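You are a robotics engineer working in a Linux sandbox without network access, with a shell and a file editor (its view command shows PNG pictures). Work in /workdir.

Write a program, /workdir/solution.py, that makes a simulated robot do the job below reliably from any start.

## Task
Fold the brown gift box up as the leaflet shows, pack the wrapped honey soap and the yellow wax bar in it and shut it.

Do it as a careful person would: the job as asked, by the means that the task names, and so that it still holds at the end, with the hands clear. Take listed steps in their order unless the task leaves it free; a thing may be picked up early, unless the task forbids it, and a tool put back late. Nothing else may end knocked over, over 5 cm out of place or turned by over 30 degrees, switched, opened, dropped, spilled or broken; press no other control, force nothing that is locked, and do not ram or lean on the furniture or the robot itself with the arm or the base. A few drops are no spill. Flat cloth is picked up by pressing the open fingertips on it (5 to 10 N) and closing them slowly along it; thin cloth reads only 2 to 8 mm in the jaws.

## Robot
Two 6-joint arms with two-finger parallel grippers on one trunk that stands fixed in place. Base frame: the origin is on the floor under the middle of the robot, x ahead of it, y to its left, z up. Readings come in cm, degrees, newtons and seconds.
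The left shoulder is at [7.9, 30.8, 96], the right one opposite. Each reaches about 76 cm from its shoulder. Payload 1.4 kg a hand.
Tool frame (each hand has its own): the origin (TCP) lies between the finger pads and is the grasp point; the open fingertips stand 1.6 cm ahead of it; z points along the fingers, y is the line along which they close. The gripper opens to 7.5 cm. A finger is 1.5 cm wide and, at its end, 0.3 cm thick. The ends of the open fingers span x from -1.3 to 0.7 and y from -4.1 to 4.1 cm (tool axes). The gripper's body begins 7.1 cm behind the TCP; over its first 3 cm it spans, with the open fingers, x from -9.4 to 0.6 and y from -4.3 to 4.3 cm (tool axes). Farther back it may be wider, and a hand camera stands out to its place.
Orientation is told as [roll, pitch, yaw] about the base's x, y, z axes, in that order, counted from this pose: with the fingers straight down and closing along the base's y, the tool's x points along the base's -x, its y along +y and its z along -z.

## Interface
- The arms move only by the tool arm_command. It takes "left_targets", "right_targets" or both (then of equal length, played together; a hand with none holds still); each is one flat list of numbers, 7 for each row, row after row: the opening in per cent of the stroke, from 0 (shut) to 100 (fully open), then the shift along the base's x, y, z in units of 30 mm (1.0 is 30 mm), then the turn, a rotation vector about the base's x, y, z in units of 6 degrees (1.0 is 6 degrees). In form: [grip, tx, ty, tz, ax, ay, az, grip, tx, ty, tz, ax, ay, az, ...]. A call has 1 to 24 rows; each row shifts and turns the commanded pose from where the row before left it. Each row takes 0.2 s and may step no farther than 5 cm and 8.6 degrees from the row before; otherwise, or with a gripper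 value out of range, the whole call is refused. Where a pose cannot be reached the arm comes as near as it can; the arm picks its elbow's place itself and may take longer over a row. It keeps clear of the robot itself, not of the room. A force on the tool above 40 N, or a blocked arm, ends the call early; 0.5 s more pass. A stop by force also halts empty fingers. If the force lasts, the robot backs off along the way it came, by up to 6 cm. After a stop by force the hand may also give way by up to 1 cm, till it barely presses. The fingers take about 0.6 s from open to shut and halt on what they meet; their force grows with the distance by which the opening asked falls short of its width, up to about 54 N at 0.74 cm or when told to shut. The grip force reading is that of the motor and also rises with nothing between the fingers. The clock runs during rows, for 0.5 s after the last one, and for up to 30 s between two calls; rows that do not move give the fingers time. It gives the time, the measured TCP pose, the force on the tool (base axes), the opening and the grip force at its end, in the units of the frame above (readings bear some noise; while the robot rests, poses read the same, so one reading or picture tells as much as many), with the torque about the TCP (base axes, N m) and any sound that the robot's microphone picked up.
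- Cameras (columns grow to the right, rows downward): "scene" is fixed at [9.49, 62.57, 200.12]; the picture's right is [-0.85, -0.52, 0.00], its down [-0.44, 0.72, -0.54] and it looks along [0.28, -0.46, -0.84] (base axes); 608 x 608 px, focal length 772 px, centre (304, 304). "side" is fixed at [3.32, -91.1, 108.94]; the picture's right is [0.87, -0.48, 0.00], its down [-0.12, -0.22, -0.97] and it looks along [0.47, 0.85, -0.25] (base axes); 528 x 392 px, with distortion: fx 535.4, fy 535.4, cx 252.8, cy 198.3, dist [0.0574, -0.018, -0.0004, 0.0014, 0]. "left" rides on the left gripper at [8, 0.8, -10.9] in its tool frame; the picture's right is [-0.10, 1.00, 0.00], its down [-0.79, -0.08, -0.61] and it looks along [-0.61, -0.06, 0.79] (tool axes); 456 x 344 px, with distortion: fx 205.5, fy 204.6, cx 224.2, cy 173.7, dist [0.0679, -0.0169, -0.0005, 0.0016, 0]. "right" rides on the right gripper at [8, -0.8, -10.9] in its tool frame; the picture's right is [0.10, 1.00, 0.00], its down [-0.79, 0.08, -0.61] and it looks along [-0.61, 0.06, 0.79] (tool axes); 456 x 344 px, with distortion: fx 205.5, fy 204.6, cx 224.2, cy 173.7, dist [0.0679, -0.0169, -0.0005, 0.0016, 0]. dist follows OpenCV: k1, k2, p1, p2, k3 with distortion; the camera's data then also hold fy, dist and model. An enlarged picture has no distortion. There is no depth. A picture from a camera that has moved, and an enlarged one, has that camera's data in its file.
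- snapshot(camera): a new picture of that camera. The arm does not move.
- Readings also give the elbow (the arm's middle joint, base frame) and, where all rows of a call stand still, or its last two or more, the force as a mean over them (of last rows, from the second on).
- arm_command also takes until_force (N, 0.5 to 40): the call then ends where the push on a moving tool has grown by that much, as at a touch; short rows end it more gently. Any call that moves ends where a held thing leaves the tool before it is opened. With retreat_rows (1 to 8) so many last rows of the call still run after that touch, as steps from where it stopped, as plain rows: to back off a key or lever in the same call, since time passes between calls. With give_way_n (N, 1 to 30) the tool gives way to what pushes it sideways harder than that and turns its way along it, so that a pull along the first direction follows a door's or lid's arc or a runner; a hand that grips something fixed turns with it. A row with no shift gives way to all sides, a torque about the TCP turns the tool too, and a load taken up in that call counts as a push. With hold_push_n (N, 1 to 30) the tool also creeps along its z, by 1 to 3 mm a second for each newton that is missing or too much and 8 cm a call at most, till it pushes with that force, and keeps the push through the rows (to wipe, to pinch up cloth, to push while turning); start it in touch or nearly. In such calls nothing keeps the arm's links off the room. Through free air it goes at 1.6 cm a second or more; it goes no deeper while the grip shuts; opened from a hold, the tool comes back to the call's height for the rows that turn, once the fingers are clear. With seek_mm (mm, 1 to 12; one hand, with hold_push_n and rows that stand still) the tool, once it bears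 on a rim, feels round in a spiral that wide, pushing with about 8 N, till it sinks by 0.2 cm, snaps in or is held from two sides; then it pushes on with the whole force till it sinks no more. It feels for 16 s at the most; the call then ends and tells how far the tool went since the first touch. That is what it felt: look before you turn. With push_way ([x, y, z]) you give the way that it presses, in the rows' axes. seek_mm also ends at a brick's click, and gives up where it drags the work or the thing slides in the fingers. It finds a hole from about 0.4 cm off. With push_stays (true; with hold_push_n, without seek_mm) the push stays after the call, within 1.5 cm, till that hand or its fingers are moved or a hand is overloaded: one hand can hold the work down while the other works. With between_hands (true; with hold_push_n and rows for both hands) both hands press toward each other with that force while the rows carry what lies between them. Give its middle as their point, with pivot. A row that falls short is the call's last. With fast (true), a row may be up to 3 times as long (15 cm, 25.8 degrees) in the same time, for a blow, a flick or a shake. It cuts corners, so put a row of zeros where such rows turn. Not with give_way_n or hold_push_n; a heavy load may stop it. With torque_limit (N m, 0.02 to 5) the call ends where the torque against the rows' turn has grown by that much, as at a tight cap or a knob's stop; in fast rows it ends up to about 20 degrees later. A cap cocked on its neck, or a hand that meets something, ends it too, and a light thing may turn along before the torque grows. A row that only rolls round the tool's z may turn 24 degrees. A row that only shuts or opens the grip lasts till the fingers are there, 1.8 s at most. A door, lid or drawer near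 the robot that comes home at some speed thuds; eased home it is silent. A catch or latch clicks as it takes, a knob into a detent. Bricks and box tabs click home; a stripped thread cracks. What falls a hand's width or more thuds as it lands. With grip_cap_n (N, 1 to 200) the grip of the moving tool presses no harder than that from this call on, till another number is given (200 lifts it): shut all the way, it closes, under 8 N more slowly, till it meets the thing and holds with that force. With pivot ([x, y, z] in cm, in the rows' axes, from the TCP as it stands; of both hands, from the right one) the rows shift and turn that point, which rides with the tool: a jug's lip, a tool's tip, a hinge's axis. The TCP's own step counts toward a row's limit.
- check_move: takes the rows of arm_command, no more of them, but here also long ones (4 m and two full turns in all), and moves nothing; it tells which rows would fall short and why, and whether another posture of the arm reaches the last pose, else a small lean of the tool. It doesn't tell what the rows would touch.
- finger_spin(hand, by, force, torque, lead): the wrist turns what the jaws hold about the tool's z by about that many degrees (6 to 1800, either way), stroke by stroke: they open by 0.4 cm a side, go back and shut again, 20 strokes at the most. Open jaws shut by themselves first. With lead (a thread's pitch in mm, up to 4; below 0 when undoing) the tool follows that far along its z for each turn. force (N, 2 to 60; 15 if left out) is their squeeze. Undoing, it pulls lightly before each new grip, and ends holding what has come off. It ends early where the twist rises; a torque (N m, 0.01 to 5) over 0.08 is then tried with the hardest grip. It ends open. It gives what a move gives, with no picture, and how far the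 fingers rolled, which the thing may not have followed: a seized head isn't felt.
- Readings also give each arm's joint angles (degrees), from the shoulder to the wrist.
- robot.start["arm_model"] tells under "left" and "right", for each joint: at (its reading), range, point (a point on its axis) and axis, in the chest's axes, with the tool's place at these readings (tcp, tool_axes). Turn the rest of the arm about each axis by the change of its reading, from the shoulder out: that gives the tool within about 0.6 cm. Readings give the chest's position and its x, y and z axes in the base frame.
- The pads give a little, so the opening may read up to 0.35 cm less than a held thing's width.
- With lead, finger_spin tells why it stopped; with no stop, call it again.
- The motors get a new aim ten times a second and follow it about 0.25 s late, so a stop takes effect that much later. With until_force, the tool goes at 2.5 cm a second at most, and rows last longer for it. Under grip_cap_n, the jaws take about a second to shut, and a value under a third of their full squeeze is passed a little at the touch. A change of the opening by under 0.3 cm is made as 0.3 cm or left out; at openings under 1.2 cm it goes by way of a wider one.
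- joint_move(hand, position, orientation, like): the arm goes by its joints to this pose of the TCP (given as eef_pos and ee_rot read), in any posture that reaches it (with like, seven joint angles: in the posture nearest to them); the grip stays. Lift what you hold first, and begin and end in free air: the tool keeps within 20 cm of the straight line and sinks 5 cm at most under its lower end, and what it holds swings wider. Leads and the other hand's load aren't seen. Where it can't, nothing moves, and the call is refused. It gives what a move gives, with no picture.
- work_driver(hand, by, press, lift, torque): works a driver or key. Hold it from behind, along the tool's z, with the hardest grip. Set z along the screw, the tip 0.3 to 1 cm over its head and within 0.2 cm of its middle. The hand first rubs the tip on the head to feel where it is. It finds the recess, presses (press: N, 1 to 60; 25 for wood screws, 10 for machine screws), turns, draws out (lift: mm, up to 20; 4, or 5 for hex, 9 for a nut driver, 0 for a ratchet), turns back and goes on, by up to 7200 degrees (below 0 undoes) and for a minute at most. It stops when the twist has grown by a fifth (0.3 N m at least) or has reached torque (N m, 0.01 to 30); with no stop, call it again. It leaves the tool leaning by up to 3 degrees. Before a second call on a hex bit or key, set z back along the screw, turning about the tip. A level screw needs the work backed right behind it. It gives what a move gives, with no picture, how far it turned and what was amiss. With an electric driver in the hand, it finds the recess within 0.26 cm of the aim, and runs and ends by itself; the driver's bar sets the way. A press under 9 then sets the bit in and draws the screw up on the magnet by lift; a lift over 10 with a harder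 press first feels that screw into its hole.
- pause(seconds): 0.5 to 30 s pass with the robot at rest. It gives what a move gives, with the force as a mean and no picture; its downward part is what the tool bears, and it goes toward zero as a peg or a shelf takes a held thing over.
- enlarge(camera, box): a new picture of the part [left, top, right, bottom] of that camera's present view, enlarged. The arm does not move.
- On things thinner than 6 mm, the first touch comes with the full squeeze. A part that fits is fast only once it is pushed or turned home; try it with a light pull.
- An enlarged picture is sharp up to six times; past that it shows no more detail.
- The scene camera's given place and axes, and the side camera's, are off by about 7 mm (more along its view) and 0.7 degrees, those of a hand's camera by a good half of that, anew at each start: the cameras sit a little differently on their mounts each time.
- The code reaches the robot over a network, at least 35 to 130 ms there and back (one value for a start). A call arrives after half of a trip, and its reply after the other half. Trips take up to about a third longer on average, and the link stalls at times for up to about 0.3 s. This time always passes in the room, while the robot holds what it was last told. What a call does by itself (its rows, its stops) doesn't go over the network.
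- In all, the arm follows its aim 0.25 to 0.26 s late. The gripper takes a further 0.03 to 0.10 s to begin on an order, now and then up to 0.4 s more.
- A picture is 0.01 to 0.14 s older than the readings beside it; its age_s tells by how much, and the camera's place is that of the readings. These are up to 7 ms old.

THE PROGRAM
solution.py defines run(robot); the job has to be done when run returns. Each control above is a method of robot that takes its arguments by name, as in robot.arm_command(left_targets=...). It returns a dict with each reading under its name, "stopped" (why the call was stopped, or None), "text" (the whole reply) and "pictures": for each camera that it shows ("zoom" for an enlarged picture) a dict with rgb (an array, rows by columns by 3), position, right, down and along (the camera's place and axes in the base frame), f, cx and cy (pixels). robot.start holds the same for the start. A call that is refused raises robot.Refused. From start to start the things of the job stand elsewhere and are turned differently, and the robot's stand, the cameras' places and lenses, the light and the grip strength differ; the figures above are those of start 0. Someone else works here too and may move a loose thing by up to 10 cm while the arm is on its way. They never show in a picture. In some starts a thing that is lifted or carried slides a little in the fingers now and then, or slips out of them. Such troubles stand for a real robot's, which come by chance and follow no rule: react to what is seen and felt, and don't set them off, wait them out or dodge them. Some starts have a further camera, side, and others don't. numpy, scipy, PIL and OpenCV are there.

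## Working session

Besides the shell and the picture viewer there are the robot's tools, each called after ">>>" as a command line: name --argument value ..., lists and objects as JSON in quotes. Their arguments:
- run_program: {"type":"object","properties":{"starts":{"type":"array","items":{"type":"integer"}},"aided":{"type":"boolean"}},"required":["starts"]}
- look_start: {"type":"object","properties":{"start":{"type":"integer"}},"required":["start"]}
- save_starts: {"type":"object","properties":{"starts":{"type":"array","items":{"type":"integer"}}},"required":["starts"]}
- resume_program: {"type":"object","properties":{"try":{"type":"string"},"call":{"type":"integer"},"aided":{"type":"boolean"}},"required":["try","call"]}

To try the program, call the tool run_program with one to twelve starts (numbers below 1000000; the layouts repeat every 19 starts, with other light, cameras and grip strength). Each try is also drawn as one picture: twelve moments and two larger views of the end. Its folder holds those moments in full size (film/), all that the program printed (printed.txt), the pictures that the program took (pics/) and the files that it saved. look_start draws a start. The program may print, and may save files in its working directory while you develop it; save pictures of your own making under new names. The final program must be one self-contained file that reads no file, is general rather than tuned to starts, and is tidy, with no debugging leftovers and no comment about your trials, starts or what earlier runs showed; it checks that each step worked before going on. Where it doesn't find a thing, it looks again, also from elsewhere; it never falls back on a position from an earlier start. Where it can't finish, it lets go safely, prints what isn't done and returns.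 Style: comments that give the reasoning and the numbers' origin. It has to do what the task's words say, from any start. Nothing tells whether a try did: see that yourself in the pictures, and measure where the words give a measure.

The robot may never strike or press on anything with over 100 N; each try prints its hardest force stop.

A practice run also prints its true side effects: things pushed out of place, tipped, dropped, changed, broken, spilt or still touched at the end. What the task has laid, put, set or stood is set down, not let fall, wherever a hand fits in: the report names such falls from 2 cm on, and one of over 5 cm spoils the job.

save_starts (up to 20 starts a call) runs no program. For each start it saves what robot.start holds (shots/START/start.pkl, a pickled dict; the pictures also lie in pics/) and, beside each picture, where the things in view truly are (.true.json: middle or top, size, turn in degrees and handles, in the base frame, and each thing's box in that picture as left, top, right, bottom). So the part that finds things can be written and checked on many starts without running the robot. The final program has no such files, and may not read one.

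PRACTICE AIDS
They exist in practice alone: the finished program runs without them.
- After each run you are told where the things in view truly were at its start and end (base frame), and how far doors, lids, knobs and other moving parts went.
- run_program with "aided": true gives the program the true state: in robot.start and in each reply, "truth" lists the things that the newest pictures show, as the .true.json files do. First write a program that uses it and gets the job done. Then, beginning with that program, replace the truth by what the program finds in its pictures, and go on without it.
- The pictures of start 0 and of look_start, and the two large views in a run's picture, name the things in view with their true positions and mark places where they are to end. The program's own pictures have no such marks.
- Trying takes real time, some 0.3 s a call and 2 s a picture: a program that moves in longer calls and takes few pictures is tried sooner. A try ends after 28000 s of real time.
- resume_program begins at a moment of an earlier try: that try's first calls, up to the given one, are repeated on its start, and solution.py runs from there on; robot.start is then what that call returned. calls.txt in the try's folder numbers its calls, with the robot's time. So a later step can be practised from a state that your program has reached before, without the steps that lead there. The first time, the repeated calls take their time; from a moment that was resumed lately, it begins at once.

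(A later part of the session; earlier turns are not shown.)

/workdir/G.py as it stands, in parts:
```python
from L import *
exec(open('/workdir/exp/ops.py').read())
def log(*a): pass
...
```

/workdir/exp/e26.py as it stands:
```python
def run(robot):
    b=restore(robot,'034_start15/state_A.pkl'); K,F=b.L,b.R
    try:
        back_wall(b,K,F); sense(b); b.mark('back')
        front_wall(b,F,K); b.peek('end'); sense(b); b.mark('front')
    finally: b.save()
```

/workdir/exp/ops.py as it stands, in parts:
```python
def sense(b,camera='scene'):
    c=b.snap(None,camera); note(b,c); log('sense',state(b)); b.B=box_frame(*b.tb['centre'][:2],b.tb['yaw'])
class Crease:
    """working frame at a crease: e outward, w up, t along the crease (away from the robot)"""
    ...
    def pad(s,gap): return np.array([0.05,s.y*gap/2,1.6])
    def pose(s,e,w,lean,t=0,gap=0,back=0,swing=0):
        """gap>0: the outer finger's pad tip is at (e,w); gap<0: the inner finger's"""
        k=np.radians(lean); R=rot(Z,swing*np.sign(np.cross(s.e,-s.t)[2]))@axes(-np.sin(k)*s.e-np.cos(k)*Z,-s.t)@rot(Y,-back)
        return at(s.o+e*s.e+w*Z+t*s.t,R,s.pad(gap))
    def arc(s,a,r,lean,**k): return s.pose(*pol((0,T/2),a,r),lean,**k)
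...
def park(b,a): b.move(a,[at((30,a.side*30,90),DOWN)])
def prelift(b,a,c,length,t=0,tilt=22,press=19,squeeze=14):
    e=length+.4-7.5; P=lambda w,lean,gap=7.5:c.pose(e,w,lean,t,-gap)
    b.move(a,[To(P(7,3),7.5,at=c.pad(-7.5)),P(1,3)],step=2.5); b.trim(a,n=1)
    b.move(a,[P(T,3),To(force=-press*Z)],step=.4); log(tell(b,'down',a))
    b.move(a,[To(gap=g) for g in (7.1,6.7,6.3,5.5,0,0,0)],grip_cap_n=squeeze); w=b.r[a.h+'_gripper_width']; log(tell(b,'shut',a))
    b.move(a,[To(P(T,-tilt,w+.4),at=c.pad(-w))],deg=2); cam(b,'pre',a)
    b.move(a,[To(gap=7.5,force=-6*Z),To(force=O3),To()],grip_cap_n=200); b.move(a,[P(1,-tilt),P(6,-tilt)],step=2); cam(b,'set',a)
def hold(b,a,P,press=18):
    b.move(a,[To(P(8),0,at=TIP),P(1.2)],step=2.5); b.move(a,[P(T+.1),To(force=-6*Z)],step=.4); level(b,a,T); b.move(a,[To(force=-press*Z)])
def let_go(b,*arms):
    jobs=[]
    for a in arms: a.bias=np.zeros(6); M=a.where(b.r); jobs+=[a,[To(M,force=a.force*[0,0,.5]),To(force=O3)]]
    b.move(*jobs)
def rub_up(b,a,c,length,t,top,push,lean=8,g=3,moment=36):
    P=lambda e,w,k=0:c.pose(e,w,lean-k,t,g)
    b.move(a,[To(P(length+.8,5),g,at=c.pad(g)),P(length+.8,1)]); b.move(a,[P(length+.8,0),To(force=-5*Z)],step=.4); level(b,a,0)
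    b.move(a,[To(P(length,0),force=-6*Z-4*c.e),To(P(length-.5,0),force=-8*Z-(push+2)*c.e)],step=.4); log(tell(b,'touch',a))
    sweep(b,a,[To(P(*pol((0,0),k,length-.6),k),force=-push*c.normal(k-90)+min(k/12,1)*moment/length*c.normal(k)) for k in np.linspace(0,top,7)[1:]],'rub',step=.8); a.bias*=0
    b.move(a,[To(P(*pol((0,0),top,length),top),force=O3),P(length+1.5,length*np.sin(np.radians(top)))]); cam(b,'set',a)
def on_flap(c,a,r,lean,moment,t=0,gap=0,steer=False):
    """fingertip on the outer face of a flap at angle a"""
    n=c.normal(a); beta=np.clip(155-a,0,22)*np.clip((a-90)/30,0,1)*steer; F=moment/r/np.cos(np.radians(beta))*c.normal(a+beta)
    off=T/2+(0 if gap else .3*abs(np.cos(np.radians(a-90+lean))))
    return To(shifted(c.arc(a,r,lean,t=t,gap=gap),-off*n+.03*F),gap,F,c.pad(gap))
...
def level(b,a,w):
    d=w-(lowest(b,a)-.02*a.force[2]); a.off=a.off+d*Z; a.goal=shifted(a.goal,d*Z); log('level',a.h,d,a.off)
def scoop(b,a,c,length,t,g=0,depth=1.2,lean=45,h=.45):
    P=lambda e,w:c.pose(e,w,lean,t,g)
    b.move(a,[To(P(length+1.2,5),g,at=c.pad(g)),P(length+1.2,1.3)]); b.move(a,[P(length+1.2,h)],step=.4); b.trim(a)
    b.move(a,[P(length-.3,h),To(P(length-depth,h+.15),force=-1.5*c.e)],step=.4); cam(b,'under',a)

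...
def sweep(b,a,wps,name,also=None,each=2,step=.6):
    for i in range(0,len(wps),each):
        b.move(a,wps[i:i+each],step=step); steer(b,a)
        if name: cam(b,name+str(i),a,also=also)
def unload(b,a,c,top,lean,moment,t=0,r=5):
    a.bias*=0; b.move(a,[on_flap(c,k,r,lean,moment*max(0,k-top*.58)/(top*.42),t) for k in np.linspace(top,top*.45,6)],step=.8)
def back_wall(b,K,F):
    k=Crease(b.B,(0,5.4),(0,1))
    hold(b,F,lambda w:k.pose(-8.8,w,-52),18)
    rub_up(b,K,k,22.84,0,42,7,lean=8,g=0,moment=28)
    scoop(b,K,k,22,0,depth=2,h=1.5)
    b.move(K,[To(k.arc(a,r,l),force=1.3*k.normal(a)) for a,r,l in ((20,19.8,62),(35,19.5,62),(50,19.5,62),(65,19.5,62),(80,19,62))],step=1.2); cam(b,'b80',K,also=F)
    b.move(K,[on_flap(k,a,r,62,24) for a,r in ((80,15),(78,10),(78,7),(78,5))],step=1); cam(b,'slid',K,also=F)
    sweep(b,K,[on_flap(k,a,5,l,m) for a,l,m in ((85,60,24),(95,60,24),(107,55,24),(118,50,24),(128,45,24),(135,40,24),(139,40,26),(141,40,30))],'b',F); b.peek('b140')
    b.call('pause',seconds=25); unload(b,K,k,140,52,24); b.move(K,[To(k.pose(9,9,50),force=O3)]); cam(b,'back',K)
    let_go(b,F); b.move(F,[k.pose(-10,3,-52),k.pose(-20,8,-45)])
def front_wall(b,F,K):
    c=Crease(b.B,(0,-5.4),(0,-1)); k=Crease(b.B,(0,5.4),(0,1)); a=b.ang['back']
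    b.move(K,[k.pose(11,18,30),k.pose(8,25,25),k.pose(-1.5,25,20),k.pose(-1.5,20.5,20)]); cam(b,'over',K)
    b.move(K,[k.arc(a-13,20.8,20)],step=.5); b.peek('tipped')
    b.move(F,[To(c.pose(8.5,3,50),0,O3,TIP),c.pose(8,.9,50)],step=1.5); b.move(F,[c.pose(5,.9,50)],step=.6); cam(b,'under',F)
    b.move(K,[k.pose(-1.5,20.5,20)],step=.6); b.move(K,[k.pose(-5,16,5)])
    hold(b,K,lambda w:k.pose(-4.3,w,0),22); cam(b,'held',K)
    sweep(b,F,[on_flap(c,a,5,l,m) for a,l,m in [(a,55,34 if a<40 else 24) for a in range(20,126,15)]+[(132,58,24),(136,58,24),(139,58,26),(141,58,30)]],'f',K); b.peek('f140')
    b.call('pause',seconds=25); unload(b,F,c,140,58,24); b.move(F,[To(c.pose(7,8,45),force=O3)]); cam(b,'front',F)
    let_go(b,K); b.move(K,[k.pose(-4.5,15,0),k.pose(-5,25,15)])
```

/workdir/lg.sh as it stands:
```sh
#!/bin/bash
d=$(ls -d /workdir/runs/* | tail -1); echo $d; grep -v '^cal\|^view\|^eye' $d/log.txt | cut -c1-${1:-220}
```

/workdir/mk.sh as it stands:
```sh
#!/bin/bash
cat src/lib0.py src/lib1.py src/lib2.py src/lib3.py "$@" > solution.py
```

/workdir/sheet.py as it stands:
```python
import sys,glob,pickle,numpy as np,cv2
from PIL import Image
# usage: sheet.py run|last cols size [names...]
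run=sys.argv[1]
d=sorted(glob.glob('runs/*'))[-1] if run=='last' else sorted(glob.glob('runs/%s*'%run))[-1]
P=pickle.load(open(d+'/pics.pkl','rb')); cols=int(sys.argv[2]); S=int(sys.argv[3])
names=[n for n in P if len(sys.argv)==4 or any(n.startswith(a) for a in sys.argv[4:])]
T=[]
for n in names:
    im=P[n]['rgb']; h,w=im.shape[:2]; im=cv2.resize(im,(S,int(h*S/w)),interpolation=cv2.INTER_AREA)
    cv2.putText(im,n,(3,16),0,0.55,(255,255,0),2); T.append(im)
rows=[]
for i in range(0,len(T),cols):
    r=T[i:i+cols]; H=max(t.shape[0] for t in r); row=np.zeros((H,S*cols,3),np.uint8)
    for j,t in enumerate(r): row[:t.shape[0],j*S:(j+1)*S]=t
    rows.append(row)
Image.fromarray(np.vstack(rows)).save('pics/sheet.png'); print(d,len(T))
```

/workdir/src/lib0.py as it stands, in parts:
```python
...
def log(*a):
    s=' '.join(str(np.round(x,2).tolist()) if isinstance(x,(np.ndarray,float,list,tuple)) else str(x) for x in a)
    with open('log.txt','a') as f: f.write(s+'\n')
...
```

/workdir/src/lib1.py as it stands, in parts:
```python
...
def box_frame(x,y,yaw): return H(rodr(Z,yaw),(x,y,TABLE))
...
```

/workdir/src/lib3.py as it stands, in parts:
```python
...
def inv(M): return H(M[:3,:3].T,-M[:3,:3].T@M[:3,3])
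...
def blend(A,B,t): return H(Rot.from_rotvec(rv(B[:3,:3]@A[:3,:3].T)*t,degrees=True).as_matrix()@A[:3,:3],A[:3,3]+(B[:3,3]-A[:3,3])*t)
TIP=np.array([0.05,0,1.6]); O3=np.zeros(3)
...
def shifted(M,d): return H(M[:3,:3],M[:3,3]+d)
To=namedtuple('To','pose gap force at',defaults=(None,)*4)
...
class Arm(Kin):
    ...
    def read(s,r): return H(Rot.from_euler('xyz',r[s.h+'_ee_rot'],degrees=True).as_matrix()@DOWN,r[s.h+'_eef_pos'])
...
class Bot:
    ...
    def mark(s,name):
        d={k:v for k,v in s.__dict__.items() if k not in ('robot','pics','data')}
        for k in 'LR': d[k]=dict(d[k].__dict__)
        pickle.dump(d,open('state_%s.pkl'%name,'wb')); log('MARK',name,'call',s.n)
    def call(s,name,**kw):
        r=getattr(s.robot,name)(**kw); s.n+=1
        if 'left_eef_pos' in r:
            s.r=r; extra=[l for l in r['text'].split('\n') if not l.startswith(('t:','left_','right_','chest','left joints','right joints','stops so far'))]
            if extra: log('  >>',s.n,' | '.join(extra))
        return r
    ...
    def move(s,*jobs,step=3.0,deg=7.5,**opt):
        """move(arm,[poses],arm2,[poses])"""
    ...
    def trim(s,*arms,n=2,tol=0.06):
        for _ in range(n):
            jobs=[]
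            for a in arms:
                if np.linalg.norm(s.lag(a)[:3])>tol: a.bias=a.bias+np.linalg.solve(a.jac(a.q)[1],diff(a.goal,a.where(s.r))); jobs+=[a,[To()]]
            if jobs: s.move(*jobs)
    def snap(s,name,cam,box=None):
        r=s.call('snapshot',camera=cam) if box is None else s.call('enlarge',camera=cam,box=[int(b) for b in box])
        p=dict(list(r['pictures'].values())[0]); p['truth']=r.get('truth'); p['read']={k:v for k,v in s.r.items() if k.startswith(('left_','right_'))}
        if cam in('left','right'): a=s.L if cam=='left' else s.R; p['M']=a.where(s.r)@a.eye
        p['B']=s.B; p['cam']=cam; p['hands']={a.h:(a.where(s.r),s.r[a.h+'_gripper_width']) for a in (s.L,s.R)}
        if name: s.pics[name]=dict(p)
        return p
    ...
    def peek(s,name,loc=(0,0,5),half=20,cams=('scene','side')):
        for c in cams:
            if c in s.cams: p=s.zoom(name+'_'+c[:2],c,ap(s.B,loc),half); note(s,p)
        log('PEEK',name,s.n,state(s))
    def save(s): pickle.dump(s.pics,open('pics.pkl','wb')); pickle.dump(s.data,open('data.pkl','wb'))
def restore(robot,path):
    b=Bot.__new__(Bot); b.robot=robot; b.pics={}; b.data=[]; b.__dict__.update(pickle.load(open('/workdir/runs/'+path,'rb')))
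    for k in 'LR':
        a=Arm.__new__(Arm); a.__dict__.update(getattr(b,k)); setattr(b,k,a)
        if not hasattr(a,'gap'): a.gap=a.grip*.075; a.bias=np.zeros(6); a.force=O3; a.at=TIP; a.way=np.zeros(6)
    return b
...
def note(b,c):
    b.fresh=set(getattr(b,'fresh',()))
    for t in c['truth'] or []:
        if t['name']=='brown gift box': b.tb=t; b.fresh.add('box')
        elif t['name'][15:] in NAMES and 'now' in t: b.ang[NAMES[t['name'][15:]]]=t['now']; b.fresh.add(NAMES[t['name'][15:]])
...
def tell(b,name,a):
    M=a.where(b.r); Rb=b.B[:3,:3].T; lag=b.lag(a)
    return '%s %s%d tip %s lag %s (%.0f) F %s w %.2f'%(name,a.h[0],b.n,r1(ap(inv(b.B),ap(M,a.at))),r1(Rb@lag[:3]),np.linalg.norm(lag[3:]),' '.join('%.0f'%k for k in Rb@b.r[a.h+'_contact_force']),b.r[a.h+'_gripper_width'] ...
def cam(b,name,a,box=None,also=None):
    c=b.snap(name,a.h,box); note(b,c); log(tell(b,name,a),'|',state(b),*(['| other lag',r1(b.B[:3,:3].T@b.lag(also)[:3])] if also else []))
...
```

>>> resume_program --try "034_start15" --call 59 --aided true

```text
start 15: the program ran to its end; ended at 248 s after 83 calls; force stops 0; side effects: none; picture: runs/044_start15/film.png
truly, at the start (base frame, cm): brown gift box middle [33.4, -0.6, 74.1], turned -14.0 degrees; wrapped honey soap middle [45.7, 46.3, 75.0], turned 114.0 degrees; brown gift box inside top [33.5, -0.2, 74.3], turned -14.0 degrees; yellow wax bar middle [31.9, -22.1, 74.8], turned -24.0 degrees; brown gift box front wall middle [31.4, -8.9, 74.1], turned to 0.0 degrees (shut 90.0, open 0.0); brown gift box right front ear middle [42.5, -11.4, 74.1], turned to -0.0 degrees (shut 90.0, open 0.0); brown gift box left front ear middle [20.3, -6.1, 74.1], turned to -0.0 degrees (shut 90.0, open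 0.0); brown gift box tuck flap middle [39.2, 23.7, 74.1], turned to -0.0 degrees (shut 90.0, open 0.0); brown gift box left lid wing middle [27.1, 18.3, 74.1], turned to 0.0 degrees (shut 90.0, open 0.0); brown gift box lid middle [37.3, 15.9, 74.1], turned to -0.0 degrees (shut 90.0, open 0.0); brown gift box right outer wall middle [45.5, -3.5, 74.1], turned to -0.0 degrees (shut 90.0, open 0.0); brown gift box left outer wall middle [21.2, 2.3, 74.1], turned to -0.0 degrees (shut 90.0, open 0.0); brown gift box back wall middle [35.4, 7.7, 74.1], turned to -0.0 degrees (shut 90.0, open 0.0); brown gift box left back ear middle [24.3, 10.2, 74.1], turned to 0.0 degrees (shut 90.0, open 0.0); brown gift box right wall top middle [48.9, -4.3, 74.1], turned to 0.0 degrees (shut 90.0, open 0.0); brown gift box right lid wing middle [47.6, 13.4, 74.1], turned to 0.0 degrees (shut 90.0, open 0.0)
truly, at the end (base frame, cm): brown gift box middle [33.3, -0.1, 74.2], turned 5.0 degrees; wrapped honey soap middle [45.7, 46.3, 75.0], turned 114.0 degrees; brown gift box inside top [33.3, 0.3, 74.3], turned 5.0 degrees; yellow wax bar middle [31.9, -22.1, 74.8], turned -24.0 degrees; brown gift box front wall middle [34.0, -8.6, 74.2], turned to 0.0 degrees (shut 90.0, open 0.0); brown gift box left front ear middle [22.7, -9.4, 74.2], turned to 0.1 degrees (shut 90.0, open 0.0); brown gift box right front ear middle [45.4, -7.6, 74.2], turned to 0.1 degrees (shut 90.0, open 0.0); brown gift box left outer wall middle [20.9, -1.1, 74.2], turned to 0.0 degrees (shut 90.0, open 0.0); brown gift box right outer wall middle [45.8, 0.9, 74.2], turned to 0.0 degrees (shut 90.0, open 0.0); brown gift box back wall middle [32.6, 8.4, 74.1], turned to 0.0 degrees (shut 90.0, open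 0.0); brown gift box left wall top middle [17.4, -1.4, 74.2], turned to -0.0 degrees (shut 90.0, open 0.0); brown gift box right wall top middle [49.3, 1.2, 74.2], turned to -0.0 degrees (shut 90.0, open 0.0); brown gift box left back ear middle [21.3, 7.3, 74.2], turned to 0.2 degrees (shut 90.0, open 0.0); brown gift box right back ear middle [44.0, 9.2, 74.2], turned to 0.1 degrees (shut 90.0, open 0.0); brown gift box left inner wall middle [14.0, -1.7, 74.1], turned to -0.0 degrees (shut 90.0, open 0.0); brown gift box right inner wall middle [52.7, 1.5, 74.2], turned to -0.0 degrees (shut 90.0, open 0.0)
truly, parts that move: brown gift box front wall turns from 90 (shut) to 0 (open) degrees: 0 at the start, 0 to 0.4 on the way, 0 at the end; brown gift box right front ear turns from 90 (shut) to 0 (open) degrees: -0 at the start, -0 to 0.1 on the way, 0.1 at the end; brown gift box left front ear turns from 90 (shut) to 0 (open) degrees: -0 at the start, -0 to 0.1 on the way, 0.1 at the end; brown gift box tuck flap turns from 90 (shut) to 0 (open) degrees: -0 at the start, -0.1 to 3.8 on the way, 0.3 at the end; brown gift box left lid wing turns from 90 (shut) to 0 (open) degrees: 0 at the start, 0 to 0.9 on the way, 0.8 at the end; brown gift box lid turns from 90 (shut) to 0 (open) degrees: -0 at the start, -0 to 8.7 on the way, 2 at the end; brown gift box right outer wall turns from 90 (shut) to 0 (open) degrees: -0 at the start, -0 to 0.1 on the way, 0 at the end; brown gift box left outer wall turns from 90 (shut) to 0 (open) degrees: -0 at the start, -0 to -0 on the way, 0 at the end
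```

```bash
cd /workdir && ./lg.sh 150
```

```text
/workdir/runs/044_start15
level right 0.41 [0.0, 0.0, 0.41]
level left -0.05 [0.0, 0.0, -0.05]
touch l65 tip 0.1 27.7 0.0 lag -0.1 0.0 -0.0 (1) F -1 11 9 w 0.00
rub0 l67 tip 0.1 27.1 5.2 lag -0.1 -0.1 0.2 (1) F -0 7 -1 w 0.00 | back=6 lid=9 tuck=4 | box 0.0 0.0 0.0
rub2 l69 tip 0.2 23.0 9.8 lag -0.2 2.0 0.6 (5) F -5 3 1 w 0.00 | lid=2 wingL=1 wingR=1 | box 0.0 0.0 0.0
rub4 l71 tip 1.2 19.9 13.5 lag -1.2 2.0 1.4 (9) F -5 4 -0 w 0.00 |  | box 0.0 0.0 0.0
set l73 tip -0.0 29.8 15.1 lag 0.0 -0.1 0.2 (1) F -2 -1 0 w 0.00 |  | box 0.0 0.0 0.0
under l79 tip 0.0 25.0 2.0 lag -0.0 0.4 -0.4 (1) F 1 2 1 w 0.00 |  | box 0.0 0.0 0.0
b80 l82 tip -0.2 8.3 19.3 lag 0.2 0.4 -0.5 (1) F -3 -0 -3 w 0.00 |  | box 0.0 0.0 0.0 | other lag 0.5 0.2 0.6
slid l84 tip -0.0 5.9 6.4 lag 0.0 0.7 -1.4 (3) F 0 1 1 w 0.00 |  | box 0.0 0.0 0.0 | other lag 0.5 0.2 0.6
b0 l86 tip 0.0 4.1 6.3 lag -0.0 1.0 -1.2 (3) F -2 2 2 w 0.00 |  | box 0.0 0.0 0.0 | other lag 0.5 0.2 0.6
b2 l88 tip -0.1 3.1 4.2 lag 0.1 -0.0 0.4 (2) F -1 1 -2 w 0.00 |  | box 0.0 0.0 0.0 | other lag 0.5 0.2 0.6
b4 l90 tip 0.1 2.1 3.3 lag -0.1 -0.2 0.4 (1) F -2 1 -0 w 0.00 |  | box 0.0 0.0 0.0 | other lag 0.5 0.2 0.6
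b6 l92 tip -0.2 1.8 2.6 lag 0.2 -0.3 0.6 (1) F -0 0 2 w 0.00 |  | box 0.0 0.0 0.0 | other lag 0.5 0.2 0.6
PEEK b140 94  | box 0.0 0.0 0.0
back l98 tip 0.2 14.3 8.7 lag -0.2 0.1 0.3 (1) F 2 0 -4 w 0.00 |  | box 0.0 0.0 0.0
sense  | box 0.0 0.0 0.0
MARK back call 101
over l103 tip 0.0 4.0 20.4 lag -0.0 -0.1 0.1 (0) F 1 1 2 w 0.00 |  | box 0.0 0.0 0.0
PEEK tipped 108  | box 0.0 0.0 0.0 tilt 1
under r111 tip -0.3 -10.8 0.4 lag 0.3 0.4 0.5 (1) F 1 -4 -1 w 0.00 |  | box 0.0 0.0 0.0
level left -0.03 [0.0, 0.0, -0.08]
held l119 tip -0.1 1.4 -0.1 lag 0.1 -0.3 0.4 (1) F 1 -1 22 w 0.00 |  | box 0.0 0.1 0.0
f0 r121 tip -0.4 -7.9 5.5 lag 0.4 -1.7 -2.7 (7) F -5 1 2 w 0.00 |  | box 0.0 0.1 0.0 | other lag 0.1 -0.2 0.4
f2 r123 tip 0.1 -7.8 4.0 lag -0.1 0.0 0.5 (4) F 2 0 -1 w 0.00 |  | box 0.0 0.1 0.0 | other lag 0.1 -0.2 0.4
f4 r125 tip 0.1 -5.4 4.1 lag -0.1 0.3 1.1 (2) F -0 0 -1 w 0.00 |  | box 0.0 0.1 0.0 | other lag 0.1 -0.2 0.4
f6 r127 tip -0.1 -3.2 2.9 lag 0.1 0.7 1.3 (2) F 1 -1 3 w 0.00 |  | box 0.0 0.1 0.0 | other lag 0.1 -0.2 0.4
f8 r129 tip -0.1 -2.4 2.6 lag 0.1 0.6 1.0 (3) F 1 -2 1 w 0.00 |  | box 0.0 0.1 0.0 | other lag 0.1 -0.2 0.4
f10 r131 tip -0.2 -1.9 2.5 lag 0.2 0.3 0.8 (3) F 0 -0 2 w 0.00 |  | box 0.0 0.1 0.0 | other lag 0.1 -0.2 0.4
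PEEK f140 133  | box 0.0 0.1 0.0
  >> 135 right hand out of reach, approached as far as the arm can: row 1 (row 1: the arm would meet the other arm; short by 0.6 cm and 1.0 degrees)
front r137 tip -0.3 -6.5 6.2 lag 0.3 -5.9 1.8 (4) F -5 0 -0 w 0.00 |  | box 0.0 0.1 0.0
PEEK end 141  | box 0.0 0.1 0.0
sense  | box 0.0 0.1 0.0
MARK front call 142
```

```bash
cd /workdir && python3 - <<'E'
s=open('exp/ops.py').read()
s=s.replace("at=c.pad(-w))],deg=2)","at=c.pad(-w))],deg=4)")
s=s.replace("b.move(a,[P(T,3),To(force=-press*Z)],step=.4); log(tell(b,'down',a))","b.move(a,[P(T,3),To(force=-6*Z)],step=.4); level(b,a,T); b.move(a,[To(force=-press*Z)])")
s=s.replace("""    hold(b,F,lambda w:k.pose(-8.8,w,-52),18)
    rub_up(b,K,k,22.84,0,42,7,lean=8,g=0,moment=28)
    scoop(b,K,k,22,0,depth=2,h=1.5)
""","""    for i in range(2): prelift(b,K,Crease(b.B,(0,22.16),(0,1)),5.78,0,tilt=22+8*i); sense(b,K.h)
    k=Crease(b.B,(0,5.4),(0,1)); hold(b,F,lambda w:k.pose(-8.8,w,-52),18)
    scoop(b,K,k,22.5,0,depth=1.3,h=.5)
""").replace("((20,19.8,62)","((8,20.5,55),(20,19.8,62)")
s=s.replace("cam(b,'b80',K,also=F)","cam(b,'b80',K,also=F); assert b.ang['back']>50")
open('exp/ops.py','w').write(s)
E
./mk.sh exp/ops.py exp/e26.py
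```

```text
(no output)
```

>>> resume_program --try "034_start15" --call 59 --aided true

```text
start 15: the program ran to its end; ended at 269 s after 90 calls; force stops 0; side effects: none; picture: runs/045_start15/film.png
truly, at the start (base frame, cm): brown gift box middle [33.4, -0.6, 74.1], turned -14.0 degrees; wrapped honey soap middle [45.7, 46.3, 75.0], turned 114.0 degrees; brown gift box inside top [33.5, -0.2, 74.3], turned -14.0 degrees; yellow wax bar middle [31.9, -22.1, 74.8], turned -24.0 degrees; brown gift box front wall middle [31.4, -8.9, 74.1], turned to 0.0 degrees (shut 90.0, open 0.0); brown gift box right front ear middle [42.5, -11.4, 74.1], turned to -0.0 degrees (shut 90.0, open 0.0); brown gift box left front ear middle [20.3, -6.1, 74.1], turned to -0.0 degrees (shut 90.0, open 0.0); brown gift box tuck flap middle [39.2, 23.7, 74.1], turned to -0.0 degrees (shut 90.0, open 0.0); brown gift box left lid wing middle [27.1, 18.3, 74.1], turned to 0.0 degrees (shut 90.0, open 0.0); brown gift box lid middle [37.3, 15.9, 74.1], turned to -0.0 degrees (shut 90.0, open 0.0); brown gift box right outer wall middle [45.5, -3.5, 74.1], turned to -0.0 degrees (shut 90.0, open 0.0); brown gift box left outer wall middle [21.2, 2.3, 74.1], turned to -0.0 degrees (shut 90.0, open 0.0); brown gift box back wall middle [35.4, 7.7, 74.1], turned to -0.0 degrees (shut 90.0, open 0.0); brown gift box left back ear middle [24.3, 10.2, 74.1], turned to 0.0 degrees (shut 90.0, open 0.0); brown gift box right wall top middle [48.9, -4.3, 74.1], turned to 0.0 degrees (shut 90.0, open 0.0); brown gift box right lid wing middle [47.6, 13.4, 74.1], turned to 0.0 degrees (shut 90.0, open 0.0)
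truly, at the end (base frame, cm): brown gift box middle [33.3, 0.0, 74.1], turned 5.0 degrees; wrapped honey soap middle [45.7, 46.3, 75.0], turned 114.0 degrees; brown gift box inside top [33.3, 0.4, 74.3], turned 5.0 degrees; yellow wax bar middle [31.9, -22.1, 74.8], turned -24.0 degrees; brown gift box front wall middle [33.9, -6.3, 77.1], turned to 71.3 degrees (shut 90.0, open 0.0); brown gift box tuck flap middle [32.4, 11.5, 92.6], turned to 16.8 degrees (shut 90.0, open 0.0); brown gift box right front ear middle [45.2, -5.4, 77.0], turned to 0.1 degrees (shut 90.0, open 0.0); brown gift box left front ear middle [22.5, -7.2, 77.0], turned to 0.1 degrees (shut 90.0, open 0.0); brown gift box lid middle [32.5, 9.5, 85.0], turned to 0.1 degrees (shut 90.0, open 0.0); brown gift box left lid wing middle [22.1, 8.6, 85.0], turned to 0.3 degrees (shut 90.0, open 0.0); brown gift box right lid wing middle [43.0, 10.4, 85.0], turned to 0.1 degrees (shut 90.0, open 0.0); brown gift box right outer wall middle [45.8, 1.1, 74.2], turned to 0.3 degrees (shut 90.0, open 0.0); brown gift box left outer wall middle [20.9, -1.0, 74.2], turned to 0.4 degrees (shut 90.0, open 0.0); brown gift box back wall middle [32.8, 6.5, 77.1], turned to 69.3 degrees (shut 90.0, open 0.0); brown gift box right wall top middle [49.3, 1.4, 74.2], turned to -0.0 degrees (shut 90.0, open 0.0); brown gift box left wall top middle [17.4, -1.3, 74.2], turned to -0.0 degrees (shut 90.0, open 0.0)
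truly, parts that move: brown gift box front wall turns from 90 (shut) to 0 (open) degrees: 0 at the start, 0 to 120.9 on the way, 71.3 at the end; brown gift box right front ear turns from 90 (shut) to 0 (open) degrees: -0 at the start, -0 to 0.1 on the way, 0.1 at the end; brown gift box left front ear turns from 90 (shut) to 0 (open) degrees: -0 at the start, -0 to 0.1 on the way, 0.1 at the end; brown gift box tuck flap turns from 90 (shut) to 0 (open) degrees: -0 at the start, -0 to 39.8 on the way, 16.8 at the end; brown gift box left lid wing turns from 90 (shut) to 0 (open) degrees: 0 at the start, 0 to 0.4 on the way, 0.3 at the end; brown gift box lid turns from 90 (shut) to 0 (open) degrees: -0 at the start, -0 to 12.2 on the way, 0.1 at the end; brown gift box right outer wall turns from 90 (shut) to 0 (open) degrees: -0 at the start, -0 to 0.3 on the way, 0.3 at the end; brown gift box left outer wall turns from 90 (shut) to 0 (open) degrees: -0 at the start, -0 to 0.4 on the way, 0.4 at the end
```

```bash
cd /workdir && ./lg.sh 150
```

```text
/workdir/runs/045_start15
level left 0.14 [0.0, 0.0, 0.14]
shut l64 tip 0.1 21.2 0.2 lag -0.1 -0.4 0.2 (2) F -0 -1 20 w 6.60
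pre l66 tip 0.2 20.7 -0.1 lag -0.2 0.3 0.4 (1) F -0 1 16 w 4.22 | tuck=6 | box 0.1 0.4 0.0
set l69 tip 0.0 21.6 6.1 lag -0.0 -0.3 0.0 (1) F -0 1 -2 w 7.49 |  | box 0.1 0.4 0.0
sense  | box 0.1 0.4 0.0
level left -0.03 [0.0, 0.0, 0.11]
shut l75 tip -0.2 21.3 0.2 lag 0.2 -0.5 0.0 (2) F -1 0 22 w 6.24
pre l77 tip -0.2 21.8 0.1 lag 0.2 -0.8 0.3 (1) F -2 4 16 w 5.31 | tuck=40 | box 0.0 0.2 0.0
set l80 tip 0.1 21.6 6.2 lag -0.1 -0.2 0.1 (1) F 1 -1 -1 w 7.49 | tuck=16 | box -0.0 -0.3 0.0
sense  | box -0.0 -0.3 0.0
level right 0.39 [0.0, 0.0, 0.39]
under l90 tip 0.1 27.1 0.7 lag -0.1 -0.5 -0.1 (1) F -1 4 1 w 0.00 | tuck=18 | box 0.0 -0.0 0.0
b80 l93 tip -0.2 8.9 19.2 lag 0.2 -0.2 -0.3 (1) F -2 0 -0 w 0.00 | back=69 front=1 lid=12 tuck=23 | box 0.0 -0.0 0.0 | other lag 0.2 0.3 0.6
slid l95 tip -0.0 6.5 6.3 lag 0.0 0.2 -1.3 (2) F -3 5 6 w 0.00 | back=82 lid=1 tuck=18 | box 0.0 -0.0 0.0 | other lag 0.2 0.3 0.6
b0 l97 tip -0.0 4.8 6.3 lag 0.0 0.3 -1.2 (3) F -2 2 1 w 0.00 | back=97 | box 0.0 -0.0 0.0 | other lag 0.2 0.3 0.6
b2 l99 tip 0.1 3.4 4.0 lag -0.1 -0.3 0.6 (1) F 0 3 -1 w 0.00 | back=120 | box 0.0 -0.0 0.0 | other lag 0.3 0.3 0.6
b4 l101 tip 0.1 2.4 3.3 lag -0.1 -0.5 0.4 (1) F -1 6 3 w 0.00 | back=136 bearL=-3 bearR=-3 | box 0.0 -0.0 0.0 | other lag 0.3 0.3 0.6
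b6 l103 tip 0.1 2.1 3.1 lag -0.1 -0.6 0.2 (1) F 2 7 7 w 0.00 | back=140 bearL=-10 bearR=-10 | box 0.0 -0.0 0.0 | other lag 0.3 0.3 0.6
PEEK b140 105  | box 0.0 -0.0 0.0
back l109 tip -0.0 14.5 9.0 lag 0.0 -0.1 -0.0 (1) F -4 -0 -0 w 0.00 | back=83 bearL=-1 bearR=-1 | box -0.1 -0.1 0.0
sense  | box -0.1 -0.1 0.0
MARK back call 112
over l114 tip 0.1 4.1 20.3 lag -0.1 -0.2 0.2 (1) F 0 0 2 w 0.00 |  | box 0.0 0.0 0.0
PEEK tipped 117 back=70 tuck=17 | box 0.0 0.1 0.0 tilt 7
under r120 tip -0.2 -10.3 0.8 lag 0.2 -0.1 0.1 (1) F 1 -0 -1 w 0.00 |  | box 0.0 0.1 0.0 tilt 6
level left -0.41 [0.0, 0.0, -0.3]
held l126 tip -0.1 1.6 -0.3 lag 0.1 -0.5 0.2 (1) F 1 -0 23 w 0.00 | front=12 | box 0.0 0.2 0.0
f0 r128 tip -0.2 -8.9 3.8 lag 0.2 -0.8 -1.0 (3) F 2 -3 -3 w 0.00 | front=44 | box 0.0 0.2 0.0 | other lag 0.2 -0.4 0.2
f2 r130 tip -0.1 -8.2 3.8 lag 0.1 0.5 0.8 (1) F -0 -4 -4 w 0.00 | front=48 | box 0.0 0.2 0.0 | other lag 0.1 -0.5 0.2
f4 r132 tip -0.0 -5.2 4.9 lag 0.0 0.1 0.3 (1) F 1 -4 -1 w 0.00 | front=88 | box 0.0 0.2 0.0 | other lag 0.1 -0.5 0.2
f6 r134 tip 0.0 -2.9 4.0 lag -0.0 0.4 0.3 (1) F 3 -4 0 w 0.00 | front=120 | box 0.0 0.2 0.0 | other lag 0.1 -0.5 0.3
  >> 135 right hand out of reach, approached as far as the arm can: row 1 (row 1: the arm would meet the other arm; short by 0.7 cm and 3.0 degrees)
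f8 r136 tip 0.0 -2.9 3.9 lag -0.0 1.0 -0.3 (4) F -0 -4 4 w 0.00 |  | box 0.0 0.2 0.0 | other lag 0.1 -0.5 0.3
  >> 137 right hand out of reach, approached as far as the arm can: row 1 (row 1: the arm would meet the other arm; short by 1.1 cm and 0.0 degrees)
f10 r138 tip 0.0 -2.9 3.9 lag -0.0 1.3 -0.6 (4) F 1 -4 3 w 0.00 |  | box 0.0 0.2 0.0 | other lag 0.1 -0.5 0.3
PEEK f140 140  | box 0.0 0.2 0.0
front r144 tip -0.2 -14.0 9.6 lag 0.2 1.6 -1.6 (2) F 5 -2 -2 w 0.00 | front=71 | box 0.0 0.2 0.0
PEEK end 148  | box 0.0 0.2 0.0
sense  | box 0.0 0.2 0.0
MARK front call 149
```

```bash
cd /workdir && python3 sheet.py last 3 420 b140 tipped f140
```

```text
runs/045_start15 6
```

View /workdir/pics/sheet.png

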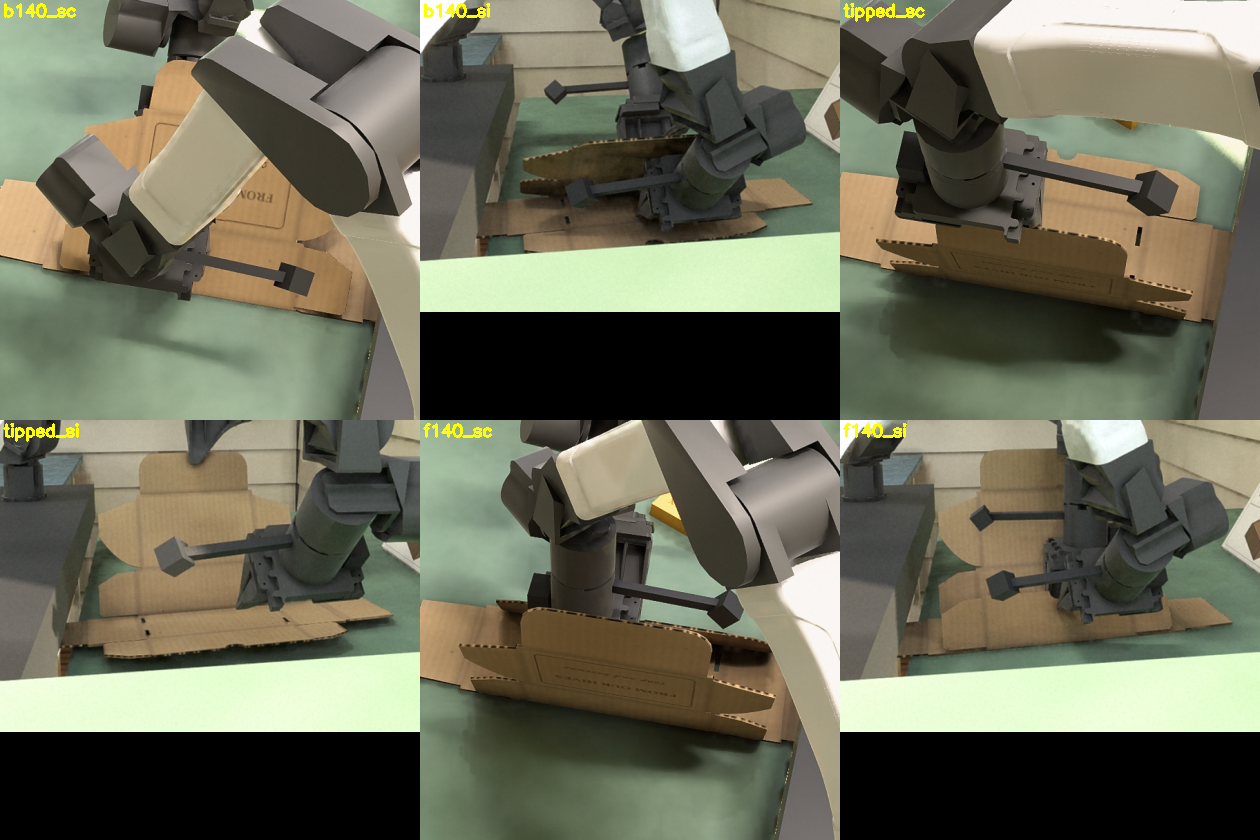

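```bash
cd /workdir && cat > exp/e27.py <<'E'
def run(robot):
    b=restore(robot,'045_start15/state_back.pkl'); K,F=b.L,b.R
    try:
        k=Crease(b.B,(0,5.4),(0,1))
        def see(n): b.told={}; c=b.snap(None,'scene'); note(b,c); log(n,b.r['t'],b.ang['back'],b.ang['lid'],b.tb['tilt'])
        see('start')
        for s in (3,10,20): b.call('pause',seconds=s); see('wait')
        hold(b,F,lambda w:k.pose(-8.8,w,-52),18); see('held')
        def push(top,dwell):
            sweep(b,K,[on_flap(k,a,5,50,max(0,a-75)*.4) for a in np.linspace(65,top,4)],None); see('push')
            if dwell: b.call('pause',seconds=dwell)
            K.bias*=0; b.move(K,[on_flap(k,a,5,50,max(0,a-75)*.4) for a in np.linspace(top,55,5)],step=.5); see('free'); b.call('pause',seconds=10); see('wait')
        def pull(a):
            b.move(K,[k.pose(11,18,30),k.pose(8,25,25),k.pose(-2,25,20),k.pose(-2,20.5,20)]); b.move(K,[k.arc(a+3,20.8,20)],step=.5); see('pull')
            b.move(K,[k.pose(-2,20.5,20)],step=.6); see('free'); b.move(K,[k.pose(-2,25,20),k.pose(8,25,25),k.pose(13,18,30),k.pose(9,9,50)])
        push(95,0); pull(78); pull(72); pull(60); push(95,0); push(95,30); push(135,0); pull(60)
    finally: b.save()
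E
./mk.sh exp/ops.py exp/e27.py
```

```text
(no output)
```

>>> resume_program --try "045_start15" --call 112 --aided true

```text
start 15: the program ran to its end; ended at 406 s after 64 calls; force stops 0; side effects: gate box is still touched; picture: runs/046_start15/film.png
truly, at the start (base frame, cm): brown gift box middle [33.4, -0.6, 74.1], turned -14.0 degrees; wrapped honey soap middle [45.7, 46.3, 75.0], turned 114.0 degrees; brown gift box inside top [33.5, -0.2, 74.3], turned -14.0 degrees; yellow wax bar middle [31.9, -22.1, 74.8], turned -24.0 degrees; brown gift box front wall middle [31.4, -8.9, 74.1], turned to 0.0 degrees (shut 90.0, open 0.0); brown gift box right front ear middle [42.5, -11.4, 74.1], turned to -0.0 degrees (shut 90.0, open 0.0); brown gift box left front ear middle [20.3, -6.1, 74.1], turned to -0.0 degrees (shut 90.0, open 0.0); brown gift box tuck flap middle [39.2, 23.7, 74.1], turned to -0.0 degrees (shut 90.0, open 0.0); brown gift box left lid wing middle [27.1, 18.3, 74.1], turned to 0.0 degrees (shut 90.0, open 0.0); brown gift box lid middle [37.3, 15.9, 74.1], turned to -0.0 degrees (shut 90.0, open 0.0); brown gift box right outer wall middle [45.5, -3.5, 74.1], turned to -0.0 degrees (shut 90.0, open 0.0); brown gift box left outer wall middle [21.2, 2.3, 74.1], turned to -0.0 degrees (shut 90.0, open 0.0); brown gift box back wall middle [35.4, 7.7, 74.1], turned to -0.0 degrees (shut 90.0, open 0.0); brown gift box left back ear middle [24.3, 10.2, 74.1], turned to 0.0 degrees (shut 90.0, open 0.0); brown gift box right wall top middle [48.9, -4.3, 74.1], turned to 0.0 degrees (shut 90.0, open 0.0); brown gift box right lid wing middle [47.6, 13.4, 74.1], turned to 0.0 degrees (shut 90.0, open 0.0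)
truly, at the end (base frame, cm): brown gift box middle [33.3, -0.1, 74.1], turned 5.0 degrees; wrapped honey soap middle [45.7, 46.3, 75.0], turned 114.0 degrees; brown gift box inside top [33.3, 0.3, 74.3], turned 5.0 degrees; yellow wax bar middle [31.9, -22.1, 74.8], turned -24.0 degrees; brown gift box front wall middle [34.0, -8.6, 74.2], turned to 0.6 degrees (shut 90.0, open 0.0); brown gift box lid middle [32.4, 10.8, 84.2], turned to -0.9 degrees (shut 90.0, open 0.0); brown gift box tuck flap middle [32.2, 14.1, 91.5], turned to 15.8 degrees (shut 90.0, open 0.0); brown gift box left lid wing middle [22.0, 10.0, 84.3], turned to 0.3 degrees (shut 90.0, open 0.0); brown gift box back wall middle [32.8, 6.8, 76.9], turned to 61.4 degrees (shut 90.0, open 0.0); brown gift box right front ear middle [45.3, -7.6, 74.2], turned to 0.1 degrees (shut 90.0, open 0.0); brown gift box right lid wing middle [42.9, 11.7, 84.3], turned to 0.1 degrees (shut 90.0, open 0.0); brown gift box left front ear middle [22.7, -9.4, 74.2], turned to 0.1 degrees (shut 90.0, open 0.0); brown gift box right outer wall middle [45.8, 0.9, 74.2], turned to 0.0 degrees (shut 90.0, open 0.0); brown gift box left outer wall middle [20.9, -1.1, 74.2], turned to 0.0 degrees (shut 90.0, open 0.0); brown gift box left back ear middle [21.4, 5.8, 76.8], turned to -1.2 degrees (shut 90.0, open 0.0); brown gift box right back ear middle [44.1, 7.7, 76.8], turned to -1.2 degrees (shut 90.0, open 0.0)
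truly, parts that move: brown gift box front wall turns from 90 (shut) to 0 (open) degrees: 0 at the start, 0 to 0.8 on the way, 0.6 at the end; brown gift box right front ear turns from 90 (shut) to 0 (open) degrees: -0 at the start, -0 to 0.1 on the way, 0.1 at the end; brown gift box left front ear turns from 90 (shut) to 0 (open) degrees: -0 at the start, -0 to 0.1 on the way, 0.1 at the end; brown gift box tuck flap turns from 90 (shut) to 0 (open) degrees: -0 at the start, -0 to 39.8 on the way, 15.8 at the end; brown gift box left lid wing turns from 90 (shut) to 0 (open) degrees: 0 at the start, 0 to 0.4 on the way, 0.3 at the end; brown gift box lid turns from 90 (shut) to 0 (open) degrees: -0 at the start, -1 to 12.2 on the way, -0.9 at the end; brown gift box right outer wall turns from 90 (shut) to 0 (open) degrees: -0 at the start, -0 to 0.1 on the way, 0 at the end; brown gift box left outer wall turns from 90 (shut) to 0 (open) degrees: -0 at the start, -0 to -0 on the way, 0 at the end
```

```bash
cd /workdir && ./lg.sh 150 | tr '\n' ';'; sed -n '1,3p' runs/045_start15/calls.txt | cut -c1-200; grep -n pause runs/045_start15/calls.txt | cut -c1-100
```

```text
/workdir/runs/046_start15;start 202.5 82.6 1.2 0;wait 206.3 82.6 1.2 0;wait 217.0 82.6 1.2 0;wait 237.6 82.6 1.2 0;level right -0.03 [0.0, 0.0, 0.37];held 243.3 82.6 1.2 0;push 248.6 97.7 1.1 0;free 251.1 82.6 1.1 0;wait 261.8 82.6 1.1 0;pull 268.3 73.3 0.5 0;free 270.8 73.3 0.5 0;pull 281.0 67.9 -0.0 0;free 284.4 67.9 -0.0 0;pull 296.3 58.2 -1.0 0;free 301.1 61.4 -1.0 0;push 309.9 96.5 -1.0 0;free 312.4 82.3 -1.0 0;wait 323.1 82.3 -0.9 0;push 326.0 95.4 -0.9 0;free 359.1 82.3 -0.9 0;wait 369.8 82.3 -0.9 0;push 373.9 136.6 -0.8 0;free 378.1 82.3 -0.8 0;wait 388.7 82.3 -0.8 0;pull 397.9 58.8 -0.9 0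;free 402.6 61.4 -0.9 0;1 2.2 s arm_command
2 5.6 s arm_command
3 5.7 s enlarge
106:106 194.7 s pause
141:141 259.3 s pause
```

```bash
cd /workdir
python3 - <<'E'
s=open('exp/ops.py').read()
s=s[:s.index("def front_wall(")]
s=s.replace("def hold(b,a,P,press=18):","def hold(b,a,P,press=18,flat=True):").replace("level(b,a,T); b.move(a,[To(force=-press*Z)])\ndef let_go","flat and level(b,a,T); b.move(a,[To(force=-press*Z)])\ndef let_go")
s+='''def front_wall(b,F,K):
    c=Crease(b.B,(0,-5.4),(0,-1)); k=Crease(b.B,(0,5.4),(0,1)); t=-1.8
    b.move(K,[k.pose(11,18,30),k.pose(8,25,25),k.pose(-2,25,20),k.pose(-2,20.5,20)])
    b.move(K,[k.arc(65,20.6,20)],step=.5); b.peek('tipped')
    b.move(F,[To(c.pose(8.5,3,50,t),0,O3,TIP),c.pose(8,.9,50,t)],step=1.5); b.move(F,[c.pose(5,.9,50,t)],step=.6); cam(b,'under',F)
    b.move(K,[k.pose(2,20.5,20)],step=.6); b.move(K,[k.pose(-2,17,15,2.2)])
    hold(b,K,lambda w:k.pose(-4.8+w*.3,w,18,2.2),22,False); cam(b,'held',K)
    sweep(b,F,[on_flap(c,a,5,l,m,t) for a,l,m in [(a,52,26 if a<30 else 19) for a in range(20,126,15)]+[(132,52,19),(136,52,20),(139,52,22),(141,52,26)]],'f',K); b.peek('f140')
    b.call('pause',seconds=25); unload(b,F,c,140,52,18,t); b.move(F,[To(c.pose(7,8,45),force=O3)]); cam(b,'front',F)
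    let_go(b,K); b.move(K,[k.pose(-4,8,15,2.2),k.pose(-6,14,10)])
def swing_box(b,K,goal):
    c=Crease(b.B,(0,-5.4),(0,-1)); t=-3*np.sign(c.t@(goal[:3,1]))*0+3; P=lambda w:c.pose(.5,w,0,t)
    b.move(K,[To(P(10),4,O3,TIP),P(3.5)],step=1.5); b.move(K,[To(gap=0),To(),To()],grip_cap_n=20); log(tell(b,'pinch',K))
    G=inv(b.B)@K.goal; b.move(K,[shifted(blend(b.B,goal,k)@G,.3*Z) for k in np.linspace(0,1,13)],step=1.5,deg=5); b.trim(K); log(tell(b,'swung',K))
    b.move(K,[To(gap=4),To(),To()],grip_cap_n=200); b.move(K,[shifted(K.goal,9*Z)])
def side_frame(b,a):
    s=np.sign(b.B[1,0])*a.side; return Crease(b.B,(9.33*s,0),(s,0)),'R' if s>0 else 'L'
def ear(b,a,sg,wall,top=3.3):
    c,name=side_frame(b,a); lean,swing=(62,30) if sg>0 else (58,3); w=1.9
    P=lambda e,d,w=w,a=86:c.pose(e,w,lean,sg*(5.4+w/np.tan(np.radians(a))-d),swing=swing)
    n=lambda k:-sg*np.cos(np.radians(k))*c.t-np.sin(np.radians(k))*c.e
    out=-2-4*np.cos(np.radians(wall))
    b.move(a,[To(P(9,out,7),0,O3,TIP),P(7,out),P(3,out)],step=2)
    sweep(b,a,[To(P(3,0),force=1.5*n(0)),To(P(3,1.5),force=2*n(20)),To(P(2,2.9),force=2*n(45)),To(P(0,3.1),force=2.3*n(80)),To(P(-2,3.1),force=2.3*n(100)),To(P(-top,3.1),force=2.3*n(110))],'ear%s%+d_'%(name,sg))
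    b.call('pause',seconds=20); a.bias*=0
    b.move(a,[To(P(0,3.1),force=O3),P(4,3.1),P(8,3,4)],step=1); cam(b,'set%s%+d'%(name,sg),a)
def hold_floor(b,a,press=18,e=-6.5):
    c,_=side_frame(b,a); hold(b,a,lambda w:c.pose(e+.4*w,w,22,-2.6,back=8),press)
def leave_floor(b,a):
    c,_=side_frame(b,a); let_go(b,a); b.move(a,[c.pose(-4,9,22,-2.6,back=8),c.pose(6,12,30,-2.6,back=8)])
'''
open('exp/ops.py','w').write(s)
E
cat > exp/e28.py <<'E'
def run(robot):
    b=restore(robot,'045_start15/state_back.pkl'); K,F=b.L,b.R
    try:
        front_wall(b,F,K); park(b,F); sense(b); b.mark('front')
        swing_box(b,K,box_frame(38,0,-90)); park(b,K); sense(b); b.peek('B'); b.mark('B')
        for a,o in ((b.R,b.L),(b.L,b.R)):
            hold_floor(b,o); ear(b,a,-1,b.ang['front']); ear(b,a,1,b.ang['back']); leave_floor(b,o); sense(b); b.peek('ears'+a.h)
        b.mark('ears')
    finally: b.save()
E
./mk.sh exp/ops.py exp/e28.py
```

```text
(no output)
```

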